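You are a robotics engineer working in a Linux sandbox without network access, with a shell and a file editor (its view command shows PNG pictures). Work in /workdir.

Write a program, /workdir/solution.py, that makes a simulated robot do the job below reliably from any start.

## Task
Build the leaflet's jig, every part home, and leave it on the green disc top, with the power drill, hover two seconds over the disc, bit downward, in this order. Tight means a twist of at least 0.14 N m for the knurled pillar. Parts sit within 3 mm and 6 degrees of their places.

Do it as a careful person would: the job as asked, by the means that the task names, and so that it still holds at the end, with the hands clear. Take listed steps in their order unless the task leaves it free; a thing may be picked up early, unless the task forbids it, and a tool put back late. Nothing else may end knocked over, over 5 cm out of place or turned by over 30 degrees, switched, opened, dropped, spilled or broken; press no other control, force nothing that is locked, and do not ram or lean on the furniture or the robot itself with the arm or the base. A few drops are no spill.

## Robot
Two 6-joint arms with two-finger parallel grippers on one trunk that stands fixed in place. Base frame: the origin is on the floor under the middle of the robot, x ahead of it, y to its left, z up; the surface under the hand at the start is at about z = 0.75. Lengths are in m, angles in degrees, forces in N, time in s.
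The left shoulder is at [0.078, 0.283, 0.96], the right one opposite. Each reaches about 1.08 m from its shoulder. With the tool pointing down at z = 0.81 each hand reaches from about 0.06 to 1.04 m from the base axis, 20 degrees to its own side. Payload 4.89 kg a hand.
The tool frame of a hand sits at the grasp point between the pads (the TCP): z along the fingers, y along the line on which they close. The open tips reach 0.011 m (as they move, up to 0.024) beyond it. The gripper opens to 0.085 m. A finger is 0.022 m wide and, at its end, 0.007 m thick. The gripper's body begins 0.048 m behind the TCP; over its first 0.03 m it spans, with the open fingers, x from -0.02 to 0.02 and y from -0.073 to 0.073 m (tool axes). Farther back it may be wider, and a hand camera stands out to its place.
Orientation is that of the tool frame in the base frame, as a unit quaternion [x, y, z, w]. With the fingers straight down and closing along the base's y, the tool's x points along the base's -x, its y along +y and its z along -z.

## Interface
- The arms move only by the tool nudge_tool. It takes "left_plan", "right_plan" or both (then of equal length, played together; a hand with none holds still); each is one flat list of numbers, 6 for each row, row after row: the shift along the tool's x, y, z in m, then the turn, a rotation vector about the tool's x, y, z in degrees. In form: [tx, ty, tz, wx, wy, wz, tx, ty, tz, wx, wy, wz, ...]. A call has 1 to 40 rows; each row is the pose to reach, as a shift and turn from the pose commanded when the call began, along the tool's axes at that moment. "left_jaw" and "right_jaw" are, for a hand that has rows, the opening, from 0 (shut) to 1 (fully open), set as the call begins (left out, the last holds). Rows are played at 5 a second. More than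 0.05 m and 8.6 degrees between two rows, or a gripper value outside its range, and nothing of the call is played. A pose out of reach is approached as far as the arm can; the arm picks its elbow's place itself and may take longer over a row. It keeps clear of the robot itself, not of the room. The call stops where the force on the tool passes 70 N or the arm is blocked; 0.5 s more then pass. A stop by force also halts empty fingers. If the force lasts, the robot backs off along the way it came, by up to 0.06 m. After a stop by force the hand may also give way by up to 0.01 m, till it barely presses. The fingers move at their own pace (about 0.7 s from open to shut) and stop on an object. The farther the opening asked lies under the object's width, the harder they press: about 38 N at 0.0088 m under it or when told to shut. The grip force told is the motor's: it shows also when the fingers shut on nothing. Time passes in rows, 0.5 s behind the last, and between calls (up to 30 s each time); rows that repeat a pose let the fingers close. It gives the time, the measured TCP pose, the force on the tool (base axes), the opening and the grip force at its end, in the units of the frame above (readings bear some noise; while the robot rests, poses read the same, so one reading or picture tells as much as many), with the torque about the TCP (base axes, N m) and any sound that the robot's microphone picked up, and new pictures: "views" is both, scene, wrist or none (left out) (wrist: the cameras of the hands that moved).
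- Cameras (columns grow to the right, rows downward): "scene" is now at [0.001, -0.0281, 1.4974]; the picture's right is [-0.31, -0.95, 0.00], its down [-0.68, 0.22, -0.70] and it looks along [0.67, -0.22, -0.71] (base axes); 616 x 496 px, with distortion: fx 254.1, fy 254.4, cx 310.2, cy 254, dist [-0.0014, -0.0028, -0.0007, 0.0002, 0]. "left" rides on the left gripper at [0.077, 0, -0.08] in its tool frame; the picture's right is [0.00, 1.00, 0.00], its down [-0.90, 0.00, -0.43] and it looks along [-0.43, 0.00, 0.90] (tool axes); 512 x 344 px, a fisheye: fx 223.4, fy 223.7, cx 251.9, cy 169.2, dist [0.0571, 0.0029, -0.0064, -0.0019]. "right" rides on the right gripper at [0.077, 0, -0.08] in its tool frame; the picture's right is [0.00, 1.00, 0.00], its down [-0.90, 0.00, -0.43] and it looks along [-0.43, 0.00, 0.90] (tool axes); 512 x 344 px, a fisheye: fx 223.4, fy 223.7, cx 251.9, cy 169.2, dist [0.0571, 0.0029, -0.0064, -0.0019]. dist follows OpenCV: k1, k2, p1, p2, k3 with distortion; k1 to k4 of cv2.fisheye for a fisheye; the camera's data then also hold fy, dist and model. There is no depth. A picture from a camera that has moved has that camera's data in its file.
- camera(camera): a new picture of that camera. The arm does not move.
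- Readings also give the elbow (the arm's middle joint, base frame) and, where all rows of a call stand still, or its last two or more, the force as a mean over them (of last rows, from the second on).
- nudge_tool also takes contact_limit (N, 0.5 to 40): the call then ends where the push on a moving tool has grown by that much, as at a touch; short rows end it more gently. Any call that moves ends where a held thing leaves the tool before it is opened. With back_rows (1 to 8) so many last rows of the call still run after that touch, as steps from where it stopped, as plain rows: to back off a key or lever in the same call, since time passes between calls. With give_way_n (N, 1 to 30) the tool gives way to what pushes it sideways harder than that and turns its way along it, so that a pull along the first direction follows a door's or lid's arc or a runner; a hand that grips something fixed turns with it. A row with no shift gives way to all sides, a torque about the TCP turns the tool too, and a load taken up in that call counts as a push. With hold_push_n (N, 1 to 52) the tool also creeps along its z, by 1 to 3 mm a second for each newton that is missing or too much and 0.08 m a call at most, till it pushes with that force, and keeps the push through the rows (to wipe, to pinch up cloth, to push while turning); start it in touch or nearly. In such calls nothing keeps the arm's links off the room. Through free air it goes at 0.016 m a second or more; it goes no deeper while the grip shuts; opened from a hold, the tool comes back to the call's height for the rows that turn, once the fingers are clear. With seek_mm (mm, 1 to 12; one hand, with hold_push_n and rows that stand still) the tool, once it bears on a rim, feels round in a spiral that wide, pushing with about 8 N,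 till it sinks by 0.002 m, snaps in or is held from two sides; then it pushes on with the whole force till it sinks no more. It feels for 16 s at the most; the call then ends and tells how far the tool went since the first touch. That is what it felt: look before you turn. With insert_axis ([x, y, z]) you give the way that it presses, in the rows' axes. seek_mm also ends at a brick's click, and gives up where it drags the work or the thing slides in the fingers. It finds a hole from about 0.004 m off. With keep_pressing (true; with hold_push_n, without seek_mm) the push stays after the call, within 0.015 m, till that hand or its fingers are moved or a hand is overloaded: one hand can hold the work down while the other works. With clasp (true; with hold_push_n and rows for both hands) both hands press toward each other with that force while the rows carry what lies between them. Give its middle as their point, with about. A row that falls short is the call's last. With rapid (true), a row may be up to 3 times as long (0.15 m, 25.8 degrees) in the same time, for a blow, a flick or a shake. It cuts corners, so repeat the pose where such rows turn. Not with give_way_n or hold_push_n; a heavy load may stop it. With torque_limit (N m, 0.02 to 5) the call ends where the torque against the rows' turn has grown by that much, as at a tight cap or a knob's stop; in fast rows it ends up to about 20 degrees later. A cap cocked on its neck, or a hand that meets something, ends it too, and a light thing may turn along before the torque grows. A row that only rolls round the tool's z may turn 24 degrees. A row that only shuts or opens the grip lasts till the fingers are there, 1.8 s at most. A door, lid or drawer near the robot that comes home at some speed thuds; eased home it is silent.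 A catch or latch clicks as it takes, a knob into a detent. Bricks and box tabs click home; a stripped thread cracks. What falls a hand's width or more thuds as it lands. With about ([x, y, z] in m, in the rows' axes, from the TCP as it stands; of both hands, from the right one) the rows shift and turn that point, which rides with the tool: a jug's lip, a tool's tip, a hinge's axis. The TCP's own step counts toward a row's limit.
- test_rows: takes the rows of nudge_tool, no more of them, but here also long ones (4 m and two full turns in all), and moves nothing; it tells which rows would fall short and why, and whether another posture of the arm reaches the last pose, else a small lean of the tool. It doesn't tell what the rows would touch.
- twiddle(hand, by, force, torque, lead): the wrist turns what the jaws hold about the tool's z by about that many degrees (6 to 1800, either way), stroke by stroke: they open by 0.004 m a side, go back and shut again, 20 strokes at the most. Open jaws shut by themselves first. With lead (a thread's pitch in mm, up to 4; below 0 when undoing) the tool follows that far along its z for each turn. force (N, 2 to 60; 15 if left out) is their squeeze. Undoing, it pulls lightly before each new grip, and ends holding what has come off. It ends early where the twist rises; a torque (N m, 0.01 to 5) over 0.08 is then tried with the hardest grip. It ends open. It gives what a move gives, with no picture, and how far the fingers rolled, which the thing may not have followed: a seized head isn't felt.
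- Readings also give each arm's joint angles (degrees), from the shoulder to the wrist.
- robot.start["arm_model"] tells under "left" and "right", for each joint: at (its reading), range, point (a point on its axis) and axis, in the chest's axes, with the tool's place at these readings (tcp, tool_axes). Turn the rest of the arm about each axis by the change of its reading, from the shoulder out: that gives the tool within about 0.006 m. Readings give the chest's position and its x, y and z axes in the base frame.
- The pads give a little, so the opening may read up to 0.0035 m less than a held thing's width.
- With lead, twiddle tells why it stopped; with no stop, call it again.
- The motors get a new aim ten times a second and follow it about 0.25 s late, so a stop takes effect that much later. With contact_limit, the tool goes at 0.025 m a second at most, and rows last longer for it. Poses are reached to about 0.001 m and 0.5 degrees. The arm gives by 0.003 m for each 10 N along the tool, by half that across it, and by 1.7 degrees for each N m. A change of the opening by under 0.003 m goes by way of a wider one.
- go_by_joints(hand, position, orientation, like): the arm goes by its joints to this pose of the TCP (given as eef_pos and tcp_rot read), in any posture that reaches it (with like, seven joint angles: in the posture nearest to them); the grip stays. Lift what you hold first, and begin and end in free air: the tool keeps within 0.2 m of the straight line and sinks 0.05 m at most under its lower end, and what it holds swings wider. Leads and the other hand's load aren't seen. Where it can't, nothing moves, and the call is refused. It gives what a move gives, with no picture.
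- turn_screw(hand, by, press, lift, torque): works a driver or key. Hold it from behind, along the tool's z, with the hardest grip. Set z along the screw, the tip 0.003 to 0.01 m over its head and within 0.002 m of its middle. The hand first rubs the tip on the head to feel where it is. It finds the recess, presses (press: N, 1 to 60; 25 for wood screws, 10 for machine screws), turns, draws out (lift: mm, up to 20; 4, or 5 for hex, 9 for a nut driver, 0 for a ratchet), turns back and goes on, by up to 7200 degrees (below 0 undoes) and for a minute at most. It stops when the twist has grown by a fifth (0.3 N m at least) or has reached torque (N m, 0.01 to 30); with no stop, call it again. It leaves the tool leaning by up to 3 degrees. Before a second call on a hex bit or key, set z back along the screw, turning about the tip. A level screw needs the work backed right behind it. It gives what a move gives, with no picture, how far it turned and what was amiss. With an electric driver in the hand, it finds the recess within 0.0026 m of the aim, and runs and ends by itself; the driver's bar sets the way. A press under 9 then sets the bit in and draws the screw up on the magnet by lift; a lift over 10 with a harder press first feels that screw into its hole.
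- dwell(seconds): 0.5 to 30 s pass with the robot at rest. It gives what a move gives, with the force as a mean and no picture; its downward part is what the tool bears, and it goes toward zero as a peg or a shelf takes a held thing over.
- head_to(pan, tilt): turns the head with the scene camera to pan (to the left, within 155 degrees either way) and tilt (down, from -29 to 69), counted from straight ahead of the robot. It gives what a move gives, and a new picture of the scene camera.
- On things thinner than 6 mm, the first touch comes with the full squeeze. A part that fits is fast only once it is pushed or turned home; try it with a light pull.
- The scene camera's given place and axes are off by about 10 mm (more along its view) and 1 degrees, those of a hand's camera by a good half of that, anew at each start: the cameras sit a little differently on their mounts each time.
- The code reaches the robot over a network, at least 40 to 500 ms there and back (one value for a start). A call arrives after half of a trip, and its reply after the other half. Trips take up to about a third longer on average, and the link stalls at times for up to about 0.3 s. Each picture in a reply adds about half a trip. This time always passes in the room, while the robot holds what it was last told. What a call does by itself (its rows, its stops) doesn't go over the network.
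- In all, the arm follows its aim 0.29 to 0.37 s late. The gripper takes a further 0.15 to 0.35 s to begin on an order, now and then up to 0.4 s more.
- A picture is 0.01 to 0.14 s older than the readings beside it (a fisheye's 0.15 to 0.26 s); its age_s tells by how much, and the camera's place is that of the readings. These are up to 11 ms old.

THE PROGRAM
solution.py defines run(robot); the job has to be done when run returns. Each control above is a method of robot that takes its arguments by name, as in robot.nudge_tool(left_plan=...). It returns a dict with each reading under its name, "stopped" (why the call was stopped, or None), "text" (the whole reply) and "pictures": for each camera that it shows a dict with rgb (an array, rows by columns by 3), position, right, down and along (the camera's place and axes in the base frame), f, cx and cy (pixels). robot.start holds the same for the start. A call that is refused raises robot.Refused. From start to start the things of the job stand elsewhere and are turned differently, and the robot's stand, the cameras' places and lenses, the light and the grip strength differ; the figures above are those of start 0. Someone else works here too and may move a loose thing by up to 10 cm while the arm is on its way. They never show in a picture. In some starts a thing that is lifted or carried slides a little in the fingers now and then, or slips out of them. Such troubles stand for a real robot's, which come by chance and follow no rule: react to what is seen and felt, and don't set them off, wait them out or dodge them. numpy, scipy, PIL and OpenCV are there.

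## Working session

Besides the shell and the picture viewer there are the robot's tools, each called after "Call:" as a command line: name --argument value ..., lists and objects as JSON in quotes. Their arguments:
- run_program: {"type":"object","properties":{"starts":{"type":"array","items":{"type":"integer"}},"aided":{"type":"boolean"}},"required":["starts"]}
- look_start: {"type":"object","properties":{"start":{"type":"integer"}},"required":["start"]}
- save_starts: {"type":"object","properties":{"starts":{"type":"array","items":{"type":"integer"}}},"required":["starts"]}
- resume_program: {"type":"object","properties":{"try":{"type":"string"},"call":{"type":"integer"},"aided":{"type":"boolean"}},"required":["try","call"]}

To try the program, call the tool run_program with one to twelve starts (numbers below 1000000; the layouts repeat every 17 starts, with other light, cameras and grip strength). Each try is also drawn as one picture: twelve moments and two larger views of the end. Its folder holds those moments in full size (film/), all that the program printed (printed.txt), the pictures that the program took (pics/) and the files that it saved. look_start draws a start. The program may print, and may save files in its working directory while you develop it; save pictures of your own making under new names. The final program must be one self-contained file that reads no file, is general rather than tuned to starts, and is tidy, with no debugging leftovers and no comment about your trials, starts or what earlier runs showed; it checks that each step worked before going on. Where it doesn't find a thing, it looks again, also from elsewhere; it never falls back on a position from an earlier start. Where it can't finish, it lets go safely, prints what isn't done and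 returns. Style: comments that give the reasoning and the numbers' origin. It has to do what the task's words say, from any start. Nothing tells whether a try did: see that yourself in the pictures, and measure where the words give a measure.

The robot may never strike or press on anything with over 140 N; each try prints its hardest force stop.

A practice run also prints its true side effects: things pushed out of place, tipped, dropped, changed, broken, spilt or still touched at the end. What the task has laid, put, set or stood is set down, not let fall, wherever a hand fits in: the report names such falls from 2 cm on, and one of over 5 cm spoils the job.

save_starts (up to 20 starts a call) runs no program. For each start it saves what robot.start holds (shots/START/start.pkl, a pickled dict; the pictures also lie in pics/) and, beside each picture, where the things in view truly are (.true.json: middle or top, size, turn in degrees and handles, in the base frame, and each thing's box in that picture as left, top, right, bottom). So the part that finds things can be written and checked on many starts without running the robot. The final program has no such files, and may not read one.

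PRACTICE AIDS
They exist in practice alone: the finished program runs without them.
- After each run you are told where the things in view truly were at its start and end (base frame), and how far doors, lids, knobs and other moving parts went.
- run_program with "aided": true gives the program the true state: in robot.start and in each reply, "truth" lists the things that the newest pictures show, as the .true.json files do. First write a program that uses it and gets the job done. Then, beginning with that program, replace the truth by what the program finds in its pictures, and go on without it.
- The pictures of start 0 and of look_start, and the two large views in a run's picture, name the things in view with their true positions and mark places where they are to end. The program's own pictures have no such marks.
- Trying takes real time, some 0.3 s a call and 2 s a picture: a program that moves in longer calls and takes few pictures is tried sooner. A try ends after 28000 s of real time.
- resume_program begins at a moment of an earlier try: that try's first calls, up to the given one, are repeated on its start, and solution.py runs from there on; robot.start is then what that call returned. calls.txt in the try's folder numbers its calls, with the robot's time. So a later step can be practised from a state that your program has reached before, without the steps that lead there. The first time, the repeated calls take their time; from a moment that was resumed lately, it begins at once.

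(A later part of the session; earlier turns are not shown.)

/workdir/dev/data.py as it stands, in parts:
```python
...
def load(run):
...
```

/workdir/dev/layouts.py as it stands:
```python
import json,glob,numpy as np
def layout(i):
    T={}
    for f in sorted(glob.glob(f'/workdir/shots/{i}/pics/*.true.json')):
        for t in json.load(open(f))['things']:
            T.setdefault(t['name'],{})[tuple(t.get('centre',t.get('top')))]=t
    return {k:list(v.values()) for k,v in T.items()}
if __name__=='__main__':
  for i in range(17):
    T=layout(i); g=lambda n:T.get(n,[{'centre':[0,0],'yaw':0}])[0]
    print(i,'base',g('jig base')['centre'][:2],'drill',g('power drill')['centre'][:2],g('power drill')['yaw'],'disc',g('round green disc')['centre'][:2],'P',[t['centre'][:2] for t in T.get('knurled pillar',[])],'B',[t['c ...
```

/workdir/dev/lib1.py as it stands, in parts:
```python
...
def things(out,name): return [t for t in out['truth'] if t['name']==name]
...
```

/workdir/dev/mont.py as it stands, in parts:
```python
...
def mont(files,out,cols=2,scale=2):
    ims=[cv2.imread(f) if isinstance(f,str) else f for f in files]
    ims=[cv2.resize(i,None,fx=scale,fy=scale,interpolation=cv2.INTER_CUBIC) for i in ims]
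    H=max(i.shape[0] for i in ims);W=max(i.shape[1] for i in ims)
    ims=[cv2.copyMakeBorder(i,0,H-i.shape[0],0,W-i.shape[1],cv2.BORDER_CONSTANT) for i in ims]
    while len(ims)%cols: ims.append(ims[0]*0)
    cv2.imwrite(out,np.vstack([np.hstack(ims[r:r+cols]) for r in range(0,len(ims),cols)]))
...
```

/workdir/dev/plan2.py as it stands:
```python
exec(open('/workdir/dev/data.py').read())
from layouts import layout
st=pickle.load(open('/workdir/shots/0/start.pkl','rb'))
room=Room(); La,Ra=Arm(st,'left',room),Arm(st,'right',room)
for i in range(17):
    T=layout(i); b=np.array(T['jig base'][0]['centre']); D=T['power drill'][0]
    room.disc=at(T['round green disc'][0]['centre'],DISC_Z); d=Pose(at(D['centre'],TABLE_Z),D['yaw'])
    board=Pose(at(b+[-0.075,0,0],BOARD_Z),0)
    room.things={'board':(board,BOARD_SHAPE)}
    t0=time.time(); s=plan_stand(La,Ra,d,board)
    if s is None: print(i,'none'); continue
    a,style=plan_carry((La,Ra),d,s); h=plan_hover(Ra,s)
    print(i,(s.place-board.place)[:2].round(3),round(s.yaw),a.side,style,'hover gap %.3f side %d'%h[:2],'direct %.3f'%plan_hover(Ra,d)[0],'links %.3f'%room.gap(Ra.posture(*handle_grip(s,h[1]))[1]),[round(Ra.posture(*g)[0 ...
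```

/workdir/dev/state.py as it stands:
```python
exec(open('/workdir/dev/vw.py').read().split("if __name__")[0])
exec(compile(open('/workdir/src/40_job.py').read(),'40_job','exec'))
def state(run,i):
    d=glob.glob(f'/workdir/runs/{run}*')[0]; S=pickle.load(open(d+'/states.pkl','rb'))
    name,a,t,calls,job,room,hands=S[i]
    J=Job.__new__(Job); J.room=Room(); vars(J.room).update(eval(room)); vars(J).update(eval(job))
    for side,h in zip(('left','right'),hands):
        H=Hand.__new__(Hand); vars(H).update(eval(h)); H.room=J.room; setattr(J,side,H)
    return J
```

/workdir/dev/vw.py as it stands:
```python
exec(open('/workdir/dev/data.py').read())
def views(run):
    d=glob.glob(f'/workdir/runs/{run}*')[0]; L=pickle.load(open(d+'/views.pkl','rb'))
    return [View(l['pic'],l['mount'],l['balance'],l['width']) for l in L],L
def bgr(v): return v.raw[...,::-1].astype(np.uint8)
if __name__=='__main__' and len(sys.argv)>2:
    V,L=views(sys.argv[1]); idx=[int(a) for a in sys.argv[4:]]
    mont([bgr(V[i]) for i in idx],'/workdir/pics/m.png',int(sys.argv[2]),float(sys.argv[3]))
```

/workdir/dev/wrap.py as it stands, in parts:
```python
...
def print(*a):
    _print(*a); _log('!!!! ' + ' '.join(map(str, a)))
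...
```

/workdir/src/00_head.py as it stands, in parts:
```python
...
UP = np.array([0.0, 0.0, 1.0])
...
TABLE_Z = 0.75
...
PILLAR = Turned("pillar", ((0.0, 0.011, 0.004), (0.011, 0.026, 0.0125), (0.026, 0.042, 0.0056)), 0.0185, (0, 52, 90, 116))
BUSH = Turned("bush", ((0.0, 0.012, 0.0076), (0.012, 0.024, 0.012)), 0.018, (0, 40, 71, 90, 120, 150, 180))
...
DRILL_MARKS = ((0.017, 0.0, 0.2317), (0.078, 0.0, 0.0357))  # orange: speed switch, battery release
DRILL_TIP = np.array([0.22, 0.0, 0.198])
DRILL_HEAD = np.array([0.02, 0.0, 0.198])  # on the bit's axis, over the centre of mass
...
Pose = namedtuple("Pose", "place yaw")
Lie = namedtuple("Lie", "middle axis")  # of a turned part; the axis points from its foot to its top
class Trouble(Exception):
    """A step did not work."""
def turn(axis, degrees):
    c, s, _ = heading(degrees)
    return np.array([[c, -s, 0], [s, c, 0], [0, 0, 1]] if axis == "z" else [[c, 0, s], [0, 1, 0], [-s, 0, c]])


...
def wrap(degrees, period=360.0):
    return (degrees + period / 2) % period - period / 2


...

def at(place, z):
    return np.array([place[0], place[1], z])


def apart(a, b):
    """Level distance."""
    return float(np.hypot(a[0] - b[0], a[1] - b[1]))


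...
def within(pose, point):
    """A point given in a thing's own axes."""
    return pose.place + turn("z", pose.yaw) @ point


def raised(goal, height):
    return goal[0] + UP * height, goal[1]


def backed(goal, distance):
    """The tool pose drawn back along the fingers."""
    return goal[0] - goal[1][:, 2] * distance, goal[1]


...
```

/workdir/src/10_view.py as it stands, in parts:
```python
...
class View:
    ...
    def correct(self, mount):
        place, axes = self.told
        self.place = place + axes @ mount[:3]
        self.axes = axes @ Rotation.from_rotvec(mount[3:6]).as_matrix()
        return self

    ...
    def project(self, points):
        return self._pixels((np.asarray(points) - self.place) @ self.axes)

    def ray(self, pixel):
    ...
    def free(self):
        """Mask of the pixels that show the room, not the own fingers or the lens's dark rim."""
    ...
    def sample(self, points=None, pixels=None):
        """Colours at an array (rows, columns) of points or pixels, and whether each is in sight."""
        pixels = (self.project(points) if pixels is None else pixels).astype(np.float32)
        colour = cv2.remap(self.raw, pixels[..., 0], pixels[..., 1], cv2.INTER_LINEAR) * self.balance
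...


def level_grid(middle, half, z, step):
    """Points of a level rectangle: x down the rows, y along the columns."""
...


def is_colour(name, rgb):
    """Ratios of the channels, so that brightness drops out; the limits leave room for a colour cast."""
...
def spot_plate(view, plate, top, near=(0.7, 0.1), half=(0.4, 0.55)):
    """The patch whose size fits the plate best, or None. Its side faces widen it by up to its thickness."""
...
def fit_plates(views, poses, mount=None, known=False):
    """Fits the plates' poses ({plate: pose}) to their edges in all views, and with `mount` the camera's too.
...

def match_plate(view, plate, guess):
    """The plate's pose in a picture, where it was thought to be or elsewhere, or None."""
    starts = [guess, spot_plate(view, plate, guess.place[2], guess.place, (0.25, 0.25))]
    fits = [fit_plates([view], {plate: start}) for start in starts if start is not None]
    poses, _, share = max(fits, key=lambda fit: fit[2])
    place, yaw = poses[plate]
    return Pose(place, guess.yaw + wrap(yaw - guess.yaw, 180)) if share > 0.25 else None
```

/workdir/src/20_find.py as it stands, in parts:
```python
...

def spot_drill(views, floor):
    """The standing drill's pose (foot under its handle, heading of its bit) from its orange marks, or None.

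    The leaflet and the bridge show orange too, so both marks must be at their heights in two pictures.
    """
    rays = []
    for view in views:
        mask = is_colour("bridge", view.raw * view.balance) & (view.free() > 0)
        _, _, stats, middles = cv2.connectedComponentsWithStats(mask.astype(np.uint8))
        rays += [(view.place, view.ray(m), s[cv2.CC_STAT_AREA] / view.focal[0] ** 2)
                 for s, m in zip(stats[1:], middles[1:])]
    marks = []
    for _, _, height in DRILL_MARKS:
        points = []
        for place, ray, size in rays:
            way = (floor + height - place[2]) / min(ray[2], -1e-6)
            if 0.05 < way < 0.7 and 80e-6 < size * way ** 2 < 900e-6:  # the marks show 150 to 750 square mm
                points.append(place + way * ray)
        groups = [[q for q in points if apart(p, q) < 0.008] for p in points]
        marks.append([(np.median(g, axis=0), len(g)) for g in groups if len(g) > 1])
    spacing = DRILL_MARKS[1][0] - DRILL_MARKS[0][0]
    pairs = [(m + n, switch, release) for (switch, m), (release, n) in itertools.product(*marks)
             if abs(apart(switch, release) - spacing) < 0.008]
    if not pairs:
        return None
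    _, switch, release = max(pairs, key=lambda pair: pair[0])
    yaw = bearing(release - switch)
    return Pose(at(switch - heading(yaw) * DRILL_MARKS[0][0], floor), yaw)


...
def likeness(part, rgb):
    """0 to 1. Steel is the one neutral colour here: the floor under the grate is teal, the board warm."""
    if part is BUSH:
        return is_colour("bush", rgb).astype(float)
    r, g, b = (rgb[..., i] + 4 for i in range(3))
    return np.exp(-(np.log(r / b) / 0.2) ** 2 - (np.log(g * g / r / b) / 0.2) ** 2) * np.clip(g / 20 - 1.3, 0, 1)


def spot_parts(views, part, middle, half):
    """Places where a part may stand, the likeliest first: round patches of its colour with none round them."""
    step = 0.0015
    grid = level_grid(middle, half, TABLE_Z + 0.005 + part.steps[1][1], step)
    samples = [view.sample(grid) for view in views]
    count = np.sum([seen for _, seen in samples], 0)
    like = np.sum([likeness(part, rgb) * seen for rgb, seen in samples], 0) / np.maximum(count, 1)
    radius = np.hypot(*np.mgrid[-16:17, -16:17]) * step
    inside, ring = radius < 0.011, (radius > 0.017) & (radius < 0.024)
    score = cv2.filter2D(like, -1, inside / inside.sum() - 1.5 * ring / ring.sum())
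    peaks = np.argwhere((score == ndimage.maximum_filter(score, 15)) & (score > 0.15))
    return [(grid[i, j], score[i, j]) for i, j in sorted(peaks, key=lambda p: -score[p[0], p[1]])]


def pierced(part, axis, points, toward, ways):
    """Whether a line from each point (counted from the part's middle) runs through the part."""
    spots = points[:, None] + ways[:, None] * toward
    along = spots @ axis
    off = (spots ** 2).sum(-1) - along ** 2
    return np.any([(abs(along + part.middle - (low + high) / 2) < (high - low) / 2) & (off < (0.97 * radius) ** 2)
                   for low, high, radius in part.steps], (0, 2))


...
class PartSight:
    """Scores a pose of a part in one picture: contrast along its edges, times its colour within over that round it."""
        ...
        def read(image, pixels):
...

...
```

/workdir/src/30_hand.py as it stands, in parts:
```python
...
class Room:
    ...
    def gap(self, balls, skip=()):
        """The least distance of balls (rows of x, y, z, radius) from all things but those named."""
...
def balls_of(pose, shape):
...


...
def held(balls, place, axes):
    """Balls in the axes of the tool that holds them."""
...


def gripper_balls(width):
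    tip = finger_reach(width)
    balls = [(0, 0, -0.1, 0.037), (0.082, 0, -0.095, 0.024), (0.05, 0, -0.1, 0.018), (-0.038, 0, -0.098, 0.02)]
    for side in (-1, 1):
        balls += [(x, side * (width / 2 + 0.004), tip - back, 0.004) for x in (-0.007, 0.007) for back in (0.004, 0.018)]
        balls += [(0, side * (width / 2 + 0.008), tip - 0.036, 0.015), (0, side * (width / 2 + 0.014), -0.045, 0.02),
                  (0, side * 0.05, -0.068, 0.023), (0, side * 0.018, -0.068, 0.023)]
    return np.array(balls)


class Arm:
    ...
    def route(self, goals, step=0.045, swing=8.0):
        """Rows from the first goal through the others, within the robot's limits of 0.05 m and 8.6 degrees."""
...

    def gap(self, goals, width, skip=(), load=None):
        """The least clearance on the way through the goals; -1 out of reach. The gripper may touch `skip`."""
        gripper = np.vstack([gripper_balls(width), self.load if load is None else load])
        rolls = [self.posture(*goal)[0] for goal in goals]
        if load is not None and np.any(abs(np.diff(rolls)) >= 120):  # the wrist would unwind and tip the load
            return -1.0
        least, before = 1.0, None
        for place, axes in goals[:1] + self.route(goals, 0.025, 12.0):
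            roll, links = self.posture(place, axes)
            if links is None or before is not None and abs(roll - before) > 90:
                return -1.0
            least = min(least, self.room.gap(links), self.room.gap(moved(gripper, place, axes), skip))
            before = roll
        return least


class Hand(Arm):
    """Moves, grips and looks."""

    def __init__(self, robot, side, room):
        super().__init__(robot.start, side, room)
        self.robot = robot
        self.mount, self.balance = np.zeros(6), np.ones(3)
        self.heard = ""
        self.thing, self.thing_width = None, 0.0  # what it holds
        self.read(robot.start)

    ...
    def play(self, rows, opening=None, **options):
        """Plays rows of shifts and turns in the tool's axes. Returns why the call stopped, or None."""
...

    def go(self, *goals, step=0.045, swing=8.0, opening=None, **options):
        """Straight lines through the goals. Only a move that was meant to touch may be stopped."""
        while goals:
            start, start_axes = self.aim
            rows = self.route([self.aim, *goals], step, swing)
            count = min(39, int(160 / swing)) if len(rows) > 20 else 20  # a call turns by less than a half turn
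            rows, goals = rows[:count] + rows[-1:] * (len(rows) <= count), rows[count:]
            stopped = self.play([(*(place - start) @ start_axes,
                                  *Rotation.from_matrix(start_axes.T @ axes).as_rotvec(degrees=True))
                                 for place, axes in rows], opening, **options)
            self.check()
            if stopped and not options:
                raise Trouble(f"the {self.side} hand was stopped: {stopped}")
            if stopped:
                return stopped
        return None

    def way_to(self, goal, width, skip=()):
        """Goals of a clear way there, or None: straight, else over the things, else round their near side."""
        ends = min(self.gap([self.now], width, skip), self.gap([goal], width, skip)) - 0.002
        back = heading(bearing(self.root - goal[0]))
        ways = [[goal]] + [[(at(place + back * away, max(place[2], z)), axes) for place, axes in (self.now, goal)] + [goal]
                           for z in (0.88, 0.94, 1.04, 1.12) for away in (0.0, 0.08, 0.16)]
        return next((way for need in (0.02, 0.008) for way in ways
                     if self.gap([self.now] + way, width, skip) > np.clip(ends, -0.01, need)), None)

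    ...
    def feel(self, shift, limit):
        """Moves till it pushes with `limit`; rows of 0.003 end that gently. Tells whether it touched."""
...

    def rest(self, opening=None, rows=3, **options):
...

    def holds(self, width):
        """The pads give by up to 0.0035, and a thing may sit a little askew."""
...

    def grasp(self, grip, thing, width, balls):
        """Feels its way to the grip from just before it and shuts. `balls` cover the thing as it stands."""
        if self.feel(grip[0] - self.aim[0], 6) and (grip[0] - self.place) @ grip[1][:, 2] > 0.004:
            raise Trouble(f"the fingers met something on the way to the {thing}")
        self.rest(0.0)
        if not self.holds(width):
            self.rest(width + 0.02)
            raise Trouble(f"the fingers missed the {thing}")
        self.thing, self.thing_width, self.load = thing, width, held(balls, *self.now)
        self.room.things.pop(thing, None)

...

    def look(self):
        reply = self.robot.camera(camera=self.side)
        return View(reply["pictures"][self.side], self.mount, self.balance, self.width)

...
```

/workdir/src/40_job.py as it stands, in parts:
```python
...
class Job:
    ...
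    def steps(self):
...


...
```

View /workdir/pics/m.png

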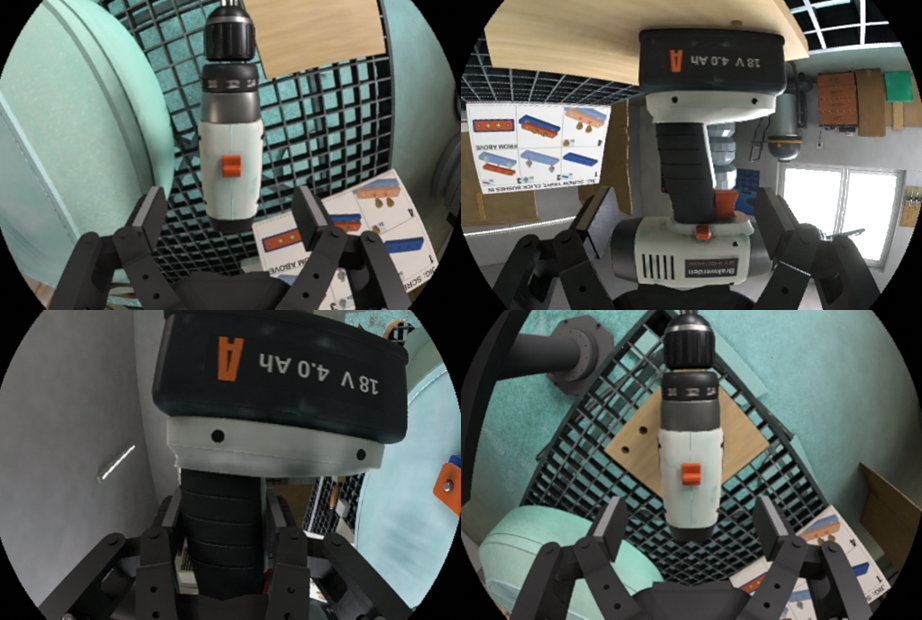

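```bash
cd /workdir && export OMP_NUM_THREADS=1 && cat > /tmp/a.py <<'E'
exec(open('/workdir/dev/state.py').read())
V,L=views('013_start6')
for i in (41,44,48):
    v=V[i]; t=[t for t in L[i]['truth'] if t['name']=='power drill'][0]
    J=state('013_start6',{41:10,44:11,48:11}[i]); d=state('013_start6',9).drill if i==41 else J.drill
    print(i,d,t['centre'],t['yaw'])
    mask=is_colour('bridge',v.raw*v.balance)&(v.free()>0)
    _,_,st,mid=cv2.connectedComponentsWithStats(mask.astype(np.uint8))
    R=turn('z',d.yaw); o=(v.place-d.place)@R
    for s,m in zip(st[1:],mid[1:]):
        if s[4]<40: continue
        r=v.ray(m)@R
        if i==44: print(s[4],m.round(),[(o+r*(y*np.sign(o[1])-o[1])/r[1]).round(3) for y in (0.02,0.038)])
        else: print(s[4],m.round(),(o+r*(0.2317-o[2])/r[2]).round(4))
for s in (8,9,10,11):
    V,L=views(f'016_start{s}'); k=len(L)-15; J=state(f'016_start{s}',0)
    T={tuple(t['centre']):t for l in L[k:k+3] for t in l['truth']}
    b=np.array([t for t in T.values() if t['name']=='jig board'][0]['centre'])
    for part,n in ((PILLAR,'knurled pillar'),(BUSH,'drill bush')):
        P=[t for t in T.values() if t['name']==n]
        c=spot_parts(V[k:k+3],part,b+(-0.05,-0.04,0),(0.3,0.4))
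        print(s,part.name,[(t['tilt']) for t in P],[(round(float(sc),2),round(min(apart(p,t['centre']) for t in P)*1000)) for p,sc in c[:7]])
E
python3 /tmp/a.py
```

```text
41 Pose(place=array([0.807 , 0.0414, 0.75  ]), yaw=162.1294716145389) [0.806, 0.046, 0.888] 164.0
452 [257. 184.] [ 0.019  -0.0017  0.2317]
44 Pose(place=array([0.6102, 0.2986, 0.77  ]), yaw=136.2728511690119) [0.61, 0.302, 0.908] 137.0
330 [239.  67.] [array([-0.01 ,  0.02 ,  0.024]), array([-0.009,  0.038,  0.032])]
1979 [418. 109.] [array([0.136, 0.02 , 0.047]), array([0.12 , 0.038, 0.052])]
301 [ 36. 139.] [array([-0.203,  0.02 ,  0.069]), array([-0.179,  0.038,  0.071])]
197 [ 86. 144.] [array([-0.134,  0.02 ,  0.076]), array([-0.119,  0.038,  0.078])]
170 [ 42. 188.] [array([-0.195,  0.02 ,  0.115]), array([-0.173,  0.038,  0.111])]
569 [293. 226.] [array([0.029, 0.02 , 0.137]), array([0.026, 0.038, 0.131])]
156 [268. 259.] [array([0.012, 0.02 , 0.164]), array([0.01 , 0.038, 0.155])]
48 Pose(place=array([0.6102, 0.2986, 0.77  ]), yaw=136.2728511690119) [0.61, 0.301, 0.908] 136.0
445 [255. 182.] [0.0175 0.0002 0.2317]Traceback (most recent call last):
  File "/tmp/a.py", line 17, in <module>
    T={tuple(t['centre']):t for l in L[k:k+3] for t in l['truth']}
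             ~^^^^^^^^^^
KeyError: 'centre'
```

```bash
cd /workdir && export OMP_NUM_THREADS=1 && cat > /tmp/a.py <<'E'
exec(open('/workdir/dev/state.py').read())
for s in (8,9,10,11):
    V,L=views(f'016_start{s}'); k=len(L)-15
    T={tuple(t['centre']):t for l in L[k:k+3] for t in l['truth'] if 'centre' in t}
    b=np.array([t for t in T.values() if t['name']=='jig board'][0]['centre'])
    for part,n in ((PILLAR,'knurled pillar'),(BUSH,'drill bush')):
        P=[t for t in T.values() if t['name']==n]
        c=spot_parts(V[k:k+3],part,b+(-0.05,-0.04,0),(0.3,0.4))
        print(s,part.name,[(t['tilt']) for t in P],[(round(float(sc),2),round(min(apart(p,t['centre']) for t in P)*1000)) for p,sc in c[:7]])
E
python3 /tmp/a.py; python3 dev/plan2.py 2>&1 | cut -c1-150
```

```text
8 pillar [51, 90] [(0.53, 1), (0.45, 191), (0.42, 3), (0.33, 187), (0.29, 170), (0.26, 250), (0.25, 289)]
8 bush [180, 71] [(0.89, 5), (0.33, 2)]
9 pillar [0, 90] [(0.68, 1), (0.37, 8), (0.31, 253), (0.29, 209), (0.26, 298), (0.26, 270), (0.25, 275)]
9 bush [180, 71] [(0.83, 4), (0.32, 6)]
10 pillar [0, 90] [(0.62, 4), (0.49, 248), (0.28, 281), (0.28, 17), (0.27, 260), (0.27, 279), (0.24, 301)]
10 bush [90, 0] [(0.78, 3), (0.41, 3)]
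11 pillar [0, 116, 90] [(0.67, 2), (0.52, 118), (0.5, 16), (0.4, 228), (0.26, 156), (0.2, 152), (0.19, 176)]
11 bush [149, 71] [(0.9, 3), (0.52, 9)]
0 [-0.032  0.042] 136 left (0, 0, 0) hover gap 0.036 side 1 direct -1.000 links 0.050 [-1, -1, -90, -90] 0.6
1 [-0.033  0.041] 131 left (25, 0, 0) hover gap 0.025 side 1 direct -1.000 links 0.031 [-1, -1, -90, -90] 0.5
2 [-0.03   0.044] 144 left (30, 0, 0) hover gap 0.036 side 1 direct -1.000 links 0.051 [-8, -9, -90, -90] 0.5
3 [-0.033  0.042] 133 left (5, 0, 0) hover gap 0.036 side 1 direct -1.000 links 0.050 [-1, -1, -90, -90] 0.4
4 [-0.031  0.043] 140 right (30, 0, 0) hover gap 0.017 side 1 direct -1.000 links 0.029 [-9, -10, -90, -90] 0.5
5 [-0.031  0.044] 142 left (45, 180, 0) hover gap 0.036 side 1 direct -1.000 links 0.051 [-8, -9, -90, -90] 0.5
6 [-0.032  0.042] 136 left (0, 0, 0) hover gap 0.028 side 1 direct -1.000 links 0.045 [-1, -1, -90, -90] 0.4
7 [-0.001 -0.037] -86 right (30, 0, 0) hover gap 0.036 side -1 direct -1.000 links 0.055 [17, 17, 90, 90] 0.8
8 [-0.034  0.041] 127 left (40, 180, 0) hover gap 0.036 side 1 direct -1.000 links 0.050 [-1, -1, -90, -90] 0.4
9 [-0.033  0.042] 133 left (25, 0, 0) hover gap 0.026 side 1 direct -1.000 links 0.037 [-1, -1, -90, -90] 0.5
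10 [-0.033  0.042] 133 left (20, 0, 0) hover gap 0.036 side 1 direct -1.000 links 0.050 [-1, -1, -90, -90] 0.5
11 [-0.033  0.042] 133 left (15, 0, 0) hover gap 0.036 side 1 direct -1.000 links 0.050 [-1, -1, -90, -90] 0.7
12 [-0.033  0.042] 132 left (20, 0, 0) hover gap 0.036 side 1 direct -1.000 links 0.050 [-1, -1, -90, -90] 0.9
13 [-0.032  0.042] 135 left (20, 0, 0) hover gap 0.036 side 1 direct -1.000 links 0.050 [-1, -1, -90, -90] 0.5
14 [-0.03   0.045] 146 left (5, 0, 0) hover gap 0.017 side 1 direct -1.000 links 0.044 [-8, -9, -90, -90] 0.6
15 [-0.033  0.042] 132 left (15, 0, 0) hover gap 0.036 side 1 direct -1.000 links 0.050 [-1, -1, -90, -90] 0.7
16 [-0.032  0.042] 136 left (20, 0, 0) hover gap 0.036 side 1 direct -1.000 links 0.050 [-1, -1, -90, -90] 0.5
```

```bash
cd /workdir && export OMP_NUM_THREADS=1 && cat > /tmp/a.py <<'E'
exec(open('/workdir/dev/state.py').read())
ims=[]
for s in (8,10):
    V,L=views(f'016_start{s}'); k=len(L)-15
    T={tuple(t['centre']):t for l in L[k:k+3] for t in l['truth'] if 'centre' in t}
    b=np.array([t for t in T.values() if t['name']=='jig board'][0]['centre'])
    c=spot_parts(V[k:k+3],PILLAR,b+(-0.05,-0.04,0),(0.3,0.4))
    for v in V[k:k+3]:
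        im=bgr(v).copy()
        for n,(p,sc) in enumerate(c[:6]):
            q=tuple(v.project(p).astype(int).tolist()); cv2.circle(im,q,14,(0,0,255),1); cv2.putText(im,str(n),(q[0]+14,q[1]),0,0.5,(0,255,255),1)
        ims.append(im)
mont(ims,'/workdir/pics/m.png',3,0.9)
E
python3 /tmp/a.py
```

```text
(no output)
```

View /workdir/pics/m.png

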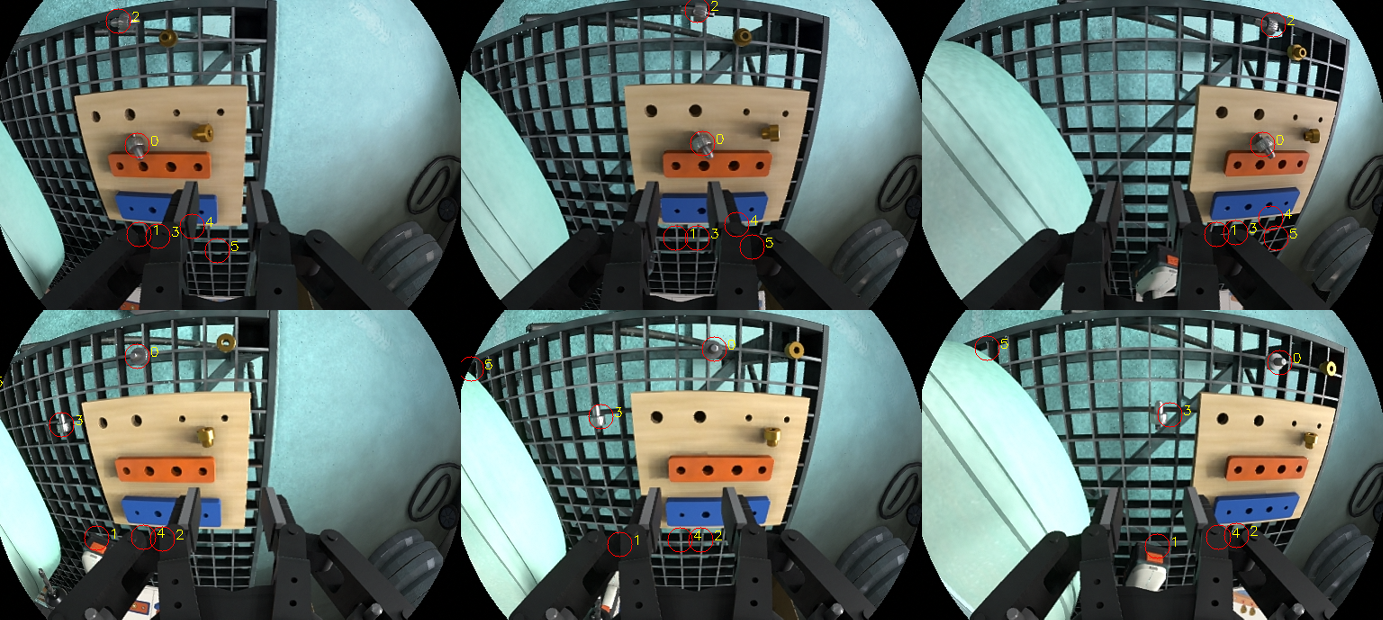

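```bash
cd /workdir && export OMP_NUM_THREADS=1 && cat > dev/p9.py <<'E'
exec(open('/workdir/dev/state.py').read())
def spot2(views, part, middle, half, steep=0.66, mf=7, pen=1.5, z=0.027, prior=0.3):
    step = 0.0015
    grid = level_grid(middle, half, TABLE_Z + z, step)
    radius = np.hypot(*np.mgrid[-16:17, -16:17]) * step
    inside, ring = radius < 0.011, (radius > 0.018) & (radius < 0.024)
    total, count = 0, prior
    for view in views:
        rgb, seen = view.sample(grid)
        rays = view.place - grid
        seen = ndimage.minimum_filter(seen, 21) & (rays[..., 2] > steep * np.linalg.norm(rays, axis=-1))
        score = cv2.filter2D(likeness(part, rgb), -1, inside / inside.sum() - pen * ring / ring.sum())
        total, count = total + ndimage.maximum_filter(score, mf) * seen, count + seen
    score = ndimage.gaussian_filter(total / count, 2)
    peaks = np.argwhere((score == ndimage.maximum_filter(score, 21)) & (score > 0.12))
    return [(grid[i, j], score[i, j]) for i, j in sorted(peaks, key=lambda p: -score[p[0], p[1]])]
sets=[]
for d in sorted(glob.glob('/workdir/runs/01[2-6]*')):
    r=os.path.basename(d)
    if not os.path.exists(d+'/views.pkl') or r.startswith(('014','015')): continue
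    V,L=views(r); k=[i for i,l in enumerate(L) if l['side']=='left'][0]
    for v in V[k:k+3]: v.correct(L[-1]['mount'] if L[-1]['side']=='left' else L[12]['mount']); v.balance=L[12]['balance']
    for k in [k]+([len(L)-15] if r.startswith('016') else []):
        T={tuple(t['centre']):t for l in L[k:k+3] for t in l['truth'] if 'centre' in t}
        sets.append((r,V[k:k+3],T))
def test(show=False,**kw):
    out=[]
    for r,vs,T in sets:
        b=np.array([t for t in T.values() if t['name']=='jig board'][0]['centre'])
        for part,n in ((PILLAR,'knurled pillar'),(BUSH,'drill bush'))[:1+show]:
            P=[t for t in T.values() if t['name']==n and t['centre'][2]<0.8]
            c=spot2(vs,part,b+(-0.05,-0.04,0),(0.3,0.4),**kw)
            tr=[max([(float(sc),round(apart(p,t['centre'])*1000)) for p,sc in c if apart(p,t['centre'])<0.02]+[(0,0)]) for t in P]
            fa=[float(sc) for p,sc in c if min(apart(p,t['centre']) for t in P)>=0.02]+[0]
            if show: print(r,part.name,[(t['tilt'],round(s,2),e) for t,(s,e) in zip(P,tr)],np.round(fa[:3],2))
            out.append(min(tr)[0]-fa[0])
    print(kw,np.round(sorted(out)[:6],2),round(np.mean(out),2))
if __name__=='__main__':
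    test(); test(mf=1); test(mf=11); test(pen=1); test(pen=2); test(steep=0.75); test(steep=0.6); test(z=0.02); test(prior=0.8)
E
python3 dev/p9.py
```

```text
{} [-0.04  0.07  0.11  0.11  0.12  0.14] 0.2
{'mf': 1} [-0.18  0.05  0.07  0.09  0.1   0.11] 0.15
{'mf': 11} [0.   0.07 0.11 0.11 0.12 0.14] 0.21
{'pen': 1} [-0.05  0.05  0.09  0.09  0.12  0.14] 0.19
{'pen': 2} [-0.03  0.05  0.07  0.1   0.12  0.12] 0.2
{'steep': 0.75} [-0.04  0.09  0.11  0.12  0.15  0.18] 0.23
{'steep': 0.6} [-0.04  0.07  0.11  0.11  0.12  0.14] 0.2
{'z': 0.02} [-0.09  0.05  0.07  0.08  0.11  0.12] 0.19
{'prior': 0.8} [-0.03  0.08  0.11  0.11  0.12  0.14] 0.19
```

```bash
cd /workdir && export OMP_NUM_THREADS=1 && sed -i 's/^    test(); test(mf=1).*/    test(True,steep=0.75,mf=11)/' dev/p9.py && python3 dev/p9.py | cut -c1-120
```

```text
012_start0 pillar [(0, 0.58, 5), (0, 0.56, 0)] [0.47 0.45 0.25]
012_start0 bush [(0, 0.53, 6), (0, 0.59, 2)] [0.25 0.25 0.  ]
012_start1 pillar [(0, 0.6, 3), (0, 0.57, 3)] [0.36 0.28 0.26]
012_start1 bush [(0, 0.6, 3), (0, 0.73, 1)] [0]
012_start6 pillar [(0, 0.46, 3), (0, 0.62, 0)] [0.36 0.35 0.27]
012_start6 bush [(0, 0.42, 1), (0, 0.75, 3)] [0]
013_start2 pillar [(0, 0.59, 5), (0, 0.62, 3)] [0.32 0.32 0.28]
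013_start2 bush [(0, 0.51, 4), (0, 0.71, 1)] [0]
013_start3 pillar [(0, 0.67, 0), (0, 0.66, 3)] [0.29 0.24 0.24]
013_start3 bush [(0, 0.79, 2), (0, 0.59, 6)] [0]
013_start4 pillar [(0, 0.62, 1), (0, 0.52, 6)] [0.28 0.24 0.24]
013_start4 bush [(0, 0.47, 3), (0, 0.76, 1)] [0]
013_start5 pillar [(0, 0.55, 8), (0, 0.73, 4)] [0.25 0.22 0.21]
013_start5 bush [(0, 0.59, 1), (0, 0.64, 6)] [0]
013_start6 pillar [(0, 0.49, 2), (0, 0.61, 0)] [0.37 0.3  0.29]
013_start6 bush [(0, 0.45, 1), (0, 0.75, 3)] [0]
013_start7 pillar [(0, 0.44, 11), (0, 0.7, 2)] [0.25 0.24 0.24]
013_start7 bush [(0, 0.56, 5), (0, 0.5, 1)] [0]
016_start10 pillar [(0, 0.61, 3), (0, 0.68, 4)] [0.35 0.34 0.25]
016_start10 bush [(0, 0.5, 5), (0, 0.55, 3)] [0]
016_start10 pillar [(0, 0.63, 3), (90, 0.44, 8)] [0.22 0.22 0.21]
016_start10 bush [(90, 0.66, 1), (0, 0.63, 3)] [0]
016_start11 pillar [(0, 0.46, 1), (0, 0.56, 1)] [0.34 0.28 0.23]
016_start11 bush [(0, 0.46, 2), (0, 0.49, 4)] [0]
016_start11 pillar [(0, 0.28, 11), (116, 0.63, 2), (90, 0.45, 11)] [0.27 0.24 0.2 ]
016_start11 bush [(149, 0.72, 7), (71, 0.77, 2)] [0]
016_start8 pillar [(0, 0.61, 5), (0, 0.57, 3)] [0.24 0.23 0.22]
016_start8 bush [(0, 0.59, 2), (0, 0.61, 5)] [0]
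016_start8 pillar [(51, 0.54, 3), (90, 0.53, 9)] [0.21 0.18 0.18]
016_start8 bush [(180, 0.54, 2), (71, 0.82, 5)] [0]
016_start9 pillar [(0, 0.65, 1), (0, 0.68, 1)] [0.21 0.19 0.19]
016_start9 bush [(0, 0.48, 4), (0, 0.61, 3)] [0]
016_start9 pillar [(0, 0.66, 2), (90, 0.47, 3)] [0.2  0.17 0.17]
016_start9 bush [(180, 0.57, 6), (71, 0.73, 4)] [0]
{'steep': 0.75, 'mf': 11} [0.   0.09 0.1  0.12 0.12 0.19] 0.37
```

```bash
cd /workdir && mkdir -p old && cp -r src old/src_v1 && python3 - <<'E'
import re
def sub(path, old, new, count=1):
    s=open(path).read(); assert s.count(old)>=1,(path,old[:60]); open(path,'w').write(s.replace(old,new,count))
def between(path, a, b, new):
    s=open(path).read(); i=s.index(a); j=s.index(b,i) if b else len(s); open(path,'w').write(s[:i]+new+s[j:])

# ---- head
p='src/00_head.py'
sub(p,"DRILL_TIP = ","DRILL_SIDE_MARK = np.array([0.012, 0.02, 0.164])  # orange too: the direction switch, on either side\nDRILL_TIP = ")
sub(p,'''def at(place, z):''','''def tilt_of(axis):
    return float(np.degrees(np.arccos(np.clip(axis[2], -1, 1))))


def at(place, z):''')

# ---- view
p='src/10_view.py'
between(p,'def match_plate',None,'''def match_plate(view, plate, guess, rises=(0.0,), least=0.25):
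    """The plate's pose in a picture, where it was thought to be or elsewhere, or None.

    Slid by the pitch of its holes a plate still fits in part, so those places are tried as well.
    """
    starts = [Pose(within(guess, (slide, 0, 0)), guess.yaw) for slide in (0, 0.042, -0.042)]
    starts += filter(None, (spot_plate(view, plate, guess.place[2] + rise, guess.place, (0.25, 0.25)) for rise in rises))
    poses, _, share = max((fit_plates([view], {plate: start}) for start in starts), key=lambda fit: fit[2])
    place, yaw = poses[plate]
    return Pose(place, guess.yaw + wrap(yaw - guess.yaw, 180)) if share > least else None
''')

# ---- find
p='src/20_find.py'
between(p,'def spot_drill','    marks = []','''def orange_marks(view):
    """The orange patches of a picture: (ray, solid angle)."""
    mask = is_colour("bridge", view.raw * view.balance) & (view.free() > 0)
    _, _, stats, middles = cv2.connectedComponentsWithStats(mask.astype(np.uint8))
    return [(view.ray(m), s[cv2.CC_STAT_AREA] / view.focal[0] ** 2) for s, m in zip(stats[1:], middles[1:])]


def shows_mark(view, point):
    """Whether a switch of the drill shows within 0.007 of a point; the fingers pass it with 0.012 to spare."""
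    line = point - view.place
    return any(np.linalg.norm(np.cross(ray, line)) < 0.007 and size * (line @ line) > 30e-6 for ray, size in orange_marks(view))


def spot_drill(views, floor):
    """The standing drill's pose (foot under its handle, heading of its bit) from its orange marks, or None.

    The leaflet and the bridge show orange too, so both marks must be at their heights in two pictures.
    """
    rays = [(view.place, *mark) for view in views for mark in orange_marks(view)]
''')
sub(p,"    if part is BUSH:\n",'    if part.name == "bush":\n')
between(p,'def spot_parts','def pierced','''def spot_parts(views, part, middle, half):
    """Places where a part may be, the likeliest first: round patches of its colour with none round them."""
    step = 0.0015
    grid = level_grid(middle, half, TABLE_Z + 0.027, step)
    radius = np.hypot(*np.mgrid[-16:17, -16:17]) * step
    inside, ring = radius < 0.011, (radius > 0.018) & (radius < 0.024)
    total, count = 0, 0.3  # what only one picture shows counts for less
    for view in views:
        rgb, seen = view.sample(grid)
        rays = view.place - grid
        # Seen from more than 40 degrees aside, the grate's bars look like steel.
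        seen = ndimage.minimum_filter(seen, 21) & (rays[..., 2] > 0.75 * np.linalg.norm(rays, axis=-1))
        score = cv2.filter2D(likeness(part, rgb), -1, inside / inside.sum() - 1.5 * ring / ring.sum())
        total, count = total + ndimage.maximum_filter(score, 11) * seen, count + seen  # its height is not yet known
    score = ndimage.gaussian_filter(total / count, 2)
    peaks = np.argwhere((score == ndimage.maximum_filter(score, 21)) & (score > 0.15))
    return [grid[i, j] for i, j in sorted(peaks, key=lambda p: -score[p[0], p[1]])]


''')
s=open(p).read()
s+='''

def height_over_seat(view, part, hole):
    """From a slanting picture: how far a part stands over its seat in a hole, or None if the hole is empty."""
    heights = np.arange(-0.003, part.steps[0][1] + 0.002, 0.0005)
    seated = Lie(hole + UP * (part.middle - part.steps[0][1]), UP)
    scores = PartSight(view, part._replace(steps=part.steps[1:])).scores(seated, heights[:, None] * UP)
    return heights[scores.argmax()] if scores.max() > 0.08 else None
'''
open(p,'w').write(s)

# ---- hand
p='src/30_hand.py'
sub(p,'''def gripper_balls(width):
    tip''','''def gripper_balls(width, slack):
    """The fingertips' balls are smaller by `slack`: they may come that much nearer to things than the rest."""
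    tip''')
sub(p,"tip - back, 0.004) for x in (-0.007, 0.007) for back in (0.004, 0.018)]","tip - back, 0.004 - slack)\n                  for x in (-0.007, 0.007) for back in (0.004, 0.018)]")
sub(p,"def gap(self, goals, width, skip=(), load=None):","def gap(self, goals, width, skip=(), load=None, slack=0.0):")
sub(p,"gripper_balls(width), self.load","gripper_balls(width, slack), self.load")
sub(p,'''        self.thing, self.thing_width = None, 0.0  # what it holds
''','''        self.thing = None  # the name of what it holds
        self.hold = None
        self.trail = []  # the goals that it has passed with that thing
        self.lost = None  # (name, place) of what last fell out of the fingers
''')
sub(p,'''class Hand(Arm):''','''# entry: what the room held on the thing. miss: where the TCP came to lie from the planned grip, in the tool's axes.
Hold = namedtuple("Hold", "grip width weight entry miss")


class Hand(Arm):''')
between(p,'    def go(self','    def way_to','''    def go(self, *goals, step=0.045, swing=8.0, opening=None, **options):
        """Straight lines through the goals. Only a move that was meant to touch may be stopped."""
        left = goals
        while left:
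            start, start_axes = self.aim
            rows = self.route([self.aim, *left], step, swing)
            count = min(39, int(160 / swing)) if len(rows) > 20 else 20  # a call turns by less than a half turn
            rows, left = rows[:count] + rows[-1:] * (len(rows) <= count), rows[count:]
            stopped = self.play([(*(place - start) @ start_axes,
                                  *Rotation.from_matrix(start_axes.T @ axes).as_rotvec(degrees=True))
                                 for place, axes in rows], opening, **options)
            if self.thing and not options:
                self.trail += rows[:1 + np.argmin([np.linalg.norm(place - self.place) + 0.1 * np.linalg.norm(axes - self.axes)
                                                   for place, axes in rows])]
            self.check()
            if stopped and not options:
                raise Trouble(f"the {self.side} hand was stopped: {stopped}")
            if stopped:
                return stopped
        return None

''')
between(p,'    def grasp','    def look(self)','''    def grasp(self, grip, thing, width, weight):
        """Feels its way to the grip from just before it, and shuts."""
        if self.feel(grip[0] - self.aim[0], 6) and (grip[0] - self.place) @ grip[1][:, 2] > 0.004:
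            raise Trouble(f"the fingers met something on the way to the {thing}")
        self.rest(0.0)
        if not self.holds(width):
            self.rest(width + 0.02)
            raise Trouble(f"the fingers missed the {thing}")
        miss = (self.place - grip[0]) @ self.axes * (1, 0, 1)  # along y the fingers centre the thing
        self.hold = Hold(grip, width, weight, self.room.things.pop(thing), miss)
        self.thing, self.load, self.trail = thing, held(balls_of(*self.hold.entry), *self.now), []

    def placing(self, goal):
        """The goal that brings the held thing to where the planned grip would have it."""
        return goal[0] + goal[1] @ self.hold.miss, goal[1]

    def check(self):
        thing = self.thing
        if thing and not self.holds(self.hold.width):
            if self.width > 0.004:
                self.hold = self.hold._replace(width=self.width)
                raise Trouble(f"the {thing} shifted in the fingers")
            self.lost = thing, self.place
            self.let_go(0.04)
            raise Trouble(f"the {thing} slipped out of the fingers")

    def let_go(self, margin=0.016):
        self.thing, self.load = None, self.load[:0]
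        self.rest(self.width + margin)

    def set_down(self, goal, margin=0.016):
        """Lowers the thing till its support bears its weight, and lets go. It may have slid down by 0.015."""
        goal = self.placing(goal)
        self.go(raised(goal, 0.015), step=0.015, swing=4.0)
        if not self.feel(goal[0] - UP * 0.012 - self.aim[0], max(self.hold.weight, 3)):
            raise Trouble(f"nothing bears the {self.thing}")
        self.let_go(margin)

    def put_back(self):
        """Retraces the way that the held thing came, and sets it down where it was taken."""
        thing, trail = self.thing, self.trail
        self.go(*(goal for goal in trail[::-1] if goal[0][2] > self.hold.grip[0][2] + 0.015), step=0.05, swing=8.5)
        self.set_down(self.hold.grip, 0.024)
        self.room.things[thing] = self.hold.entry

    def withdraw(self):
        """Frees the hand and draws it back into free air."""
        if self.thing:
            self.put_back()
        for _ in range(3):
            if self.gap([self.now], self.width) < 0.015:
                self.go(backed(self.now, 0.04), step=0.02)

''')
E
grep -n "hold_push\|def holds" src/30_hand.py
```

```text
166:        if not self.reply["stopped"] and "hold_push_n" not in options and np.linalg.norm(place - self.place) < 0.01:
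213:    def holds(self, width):
```

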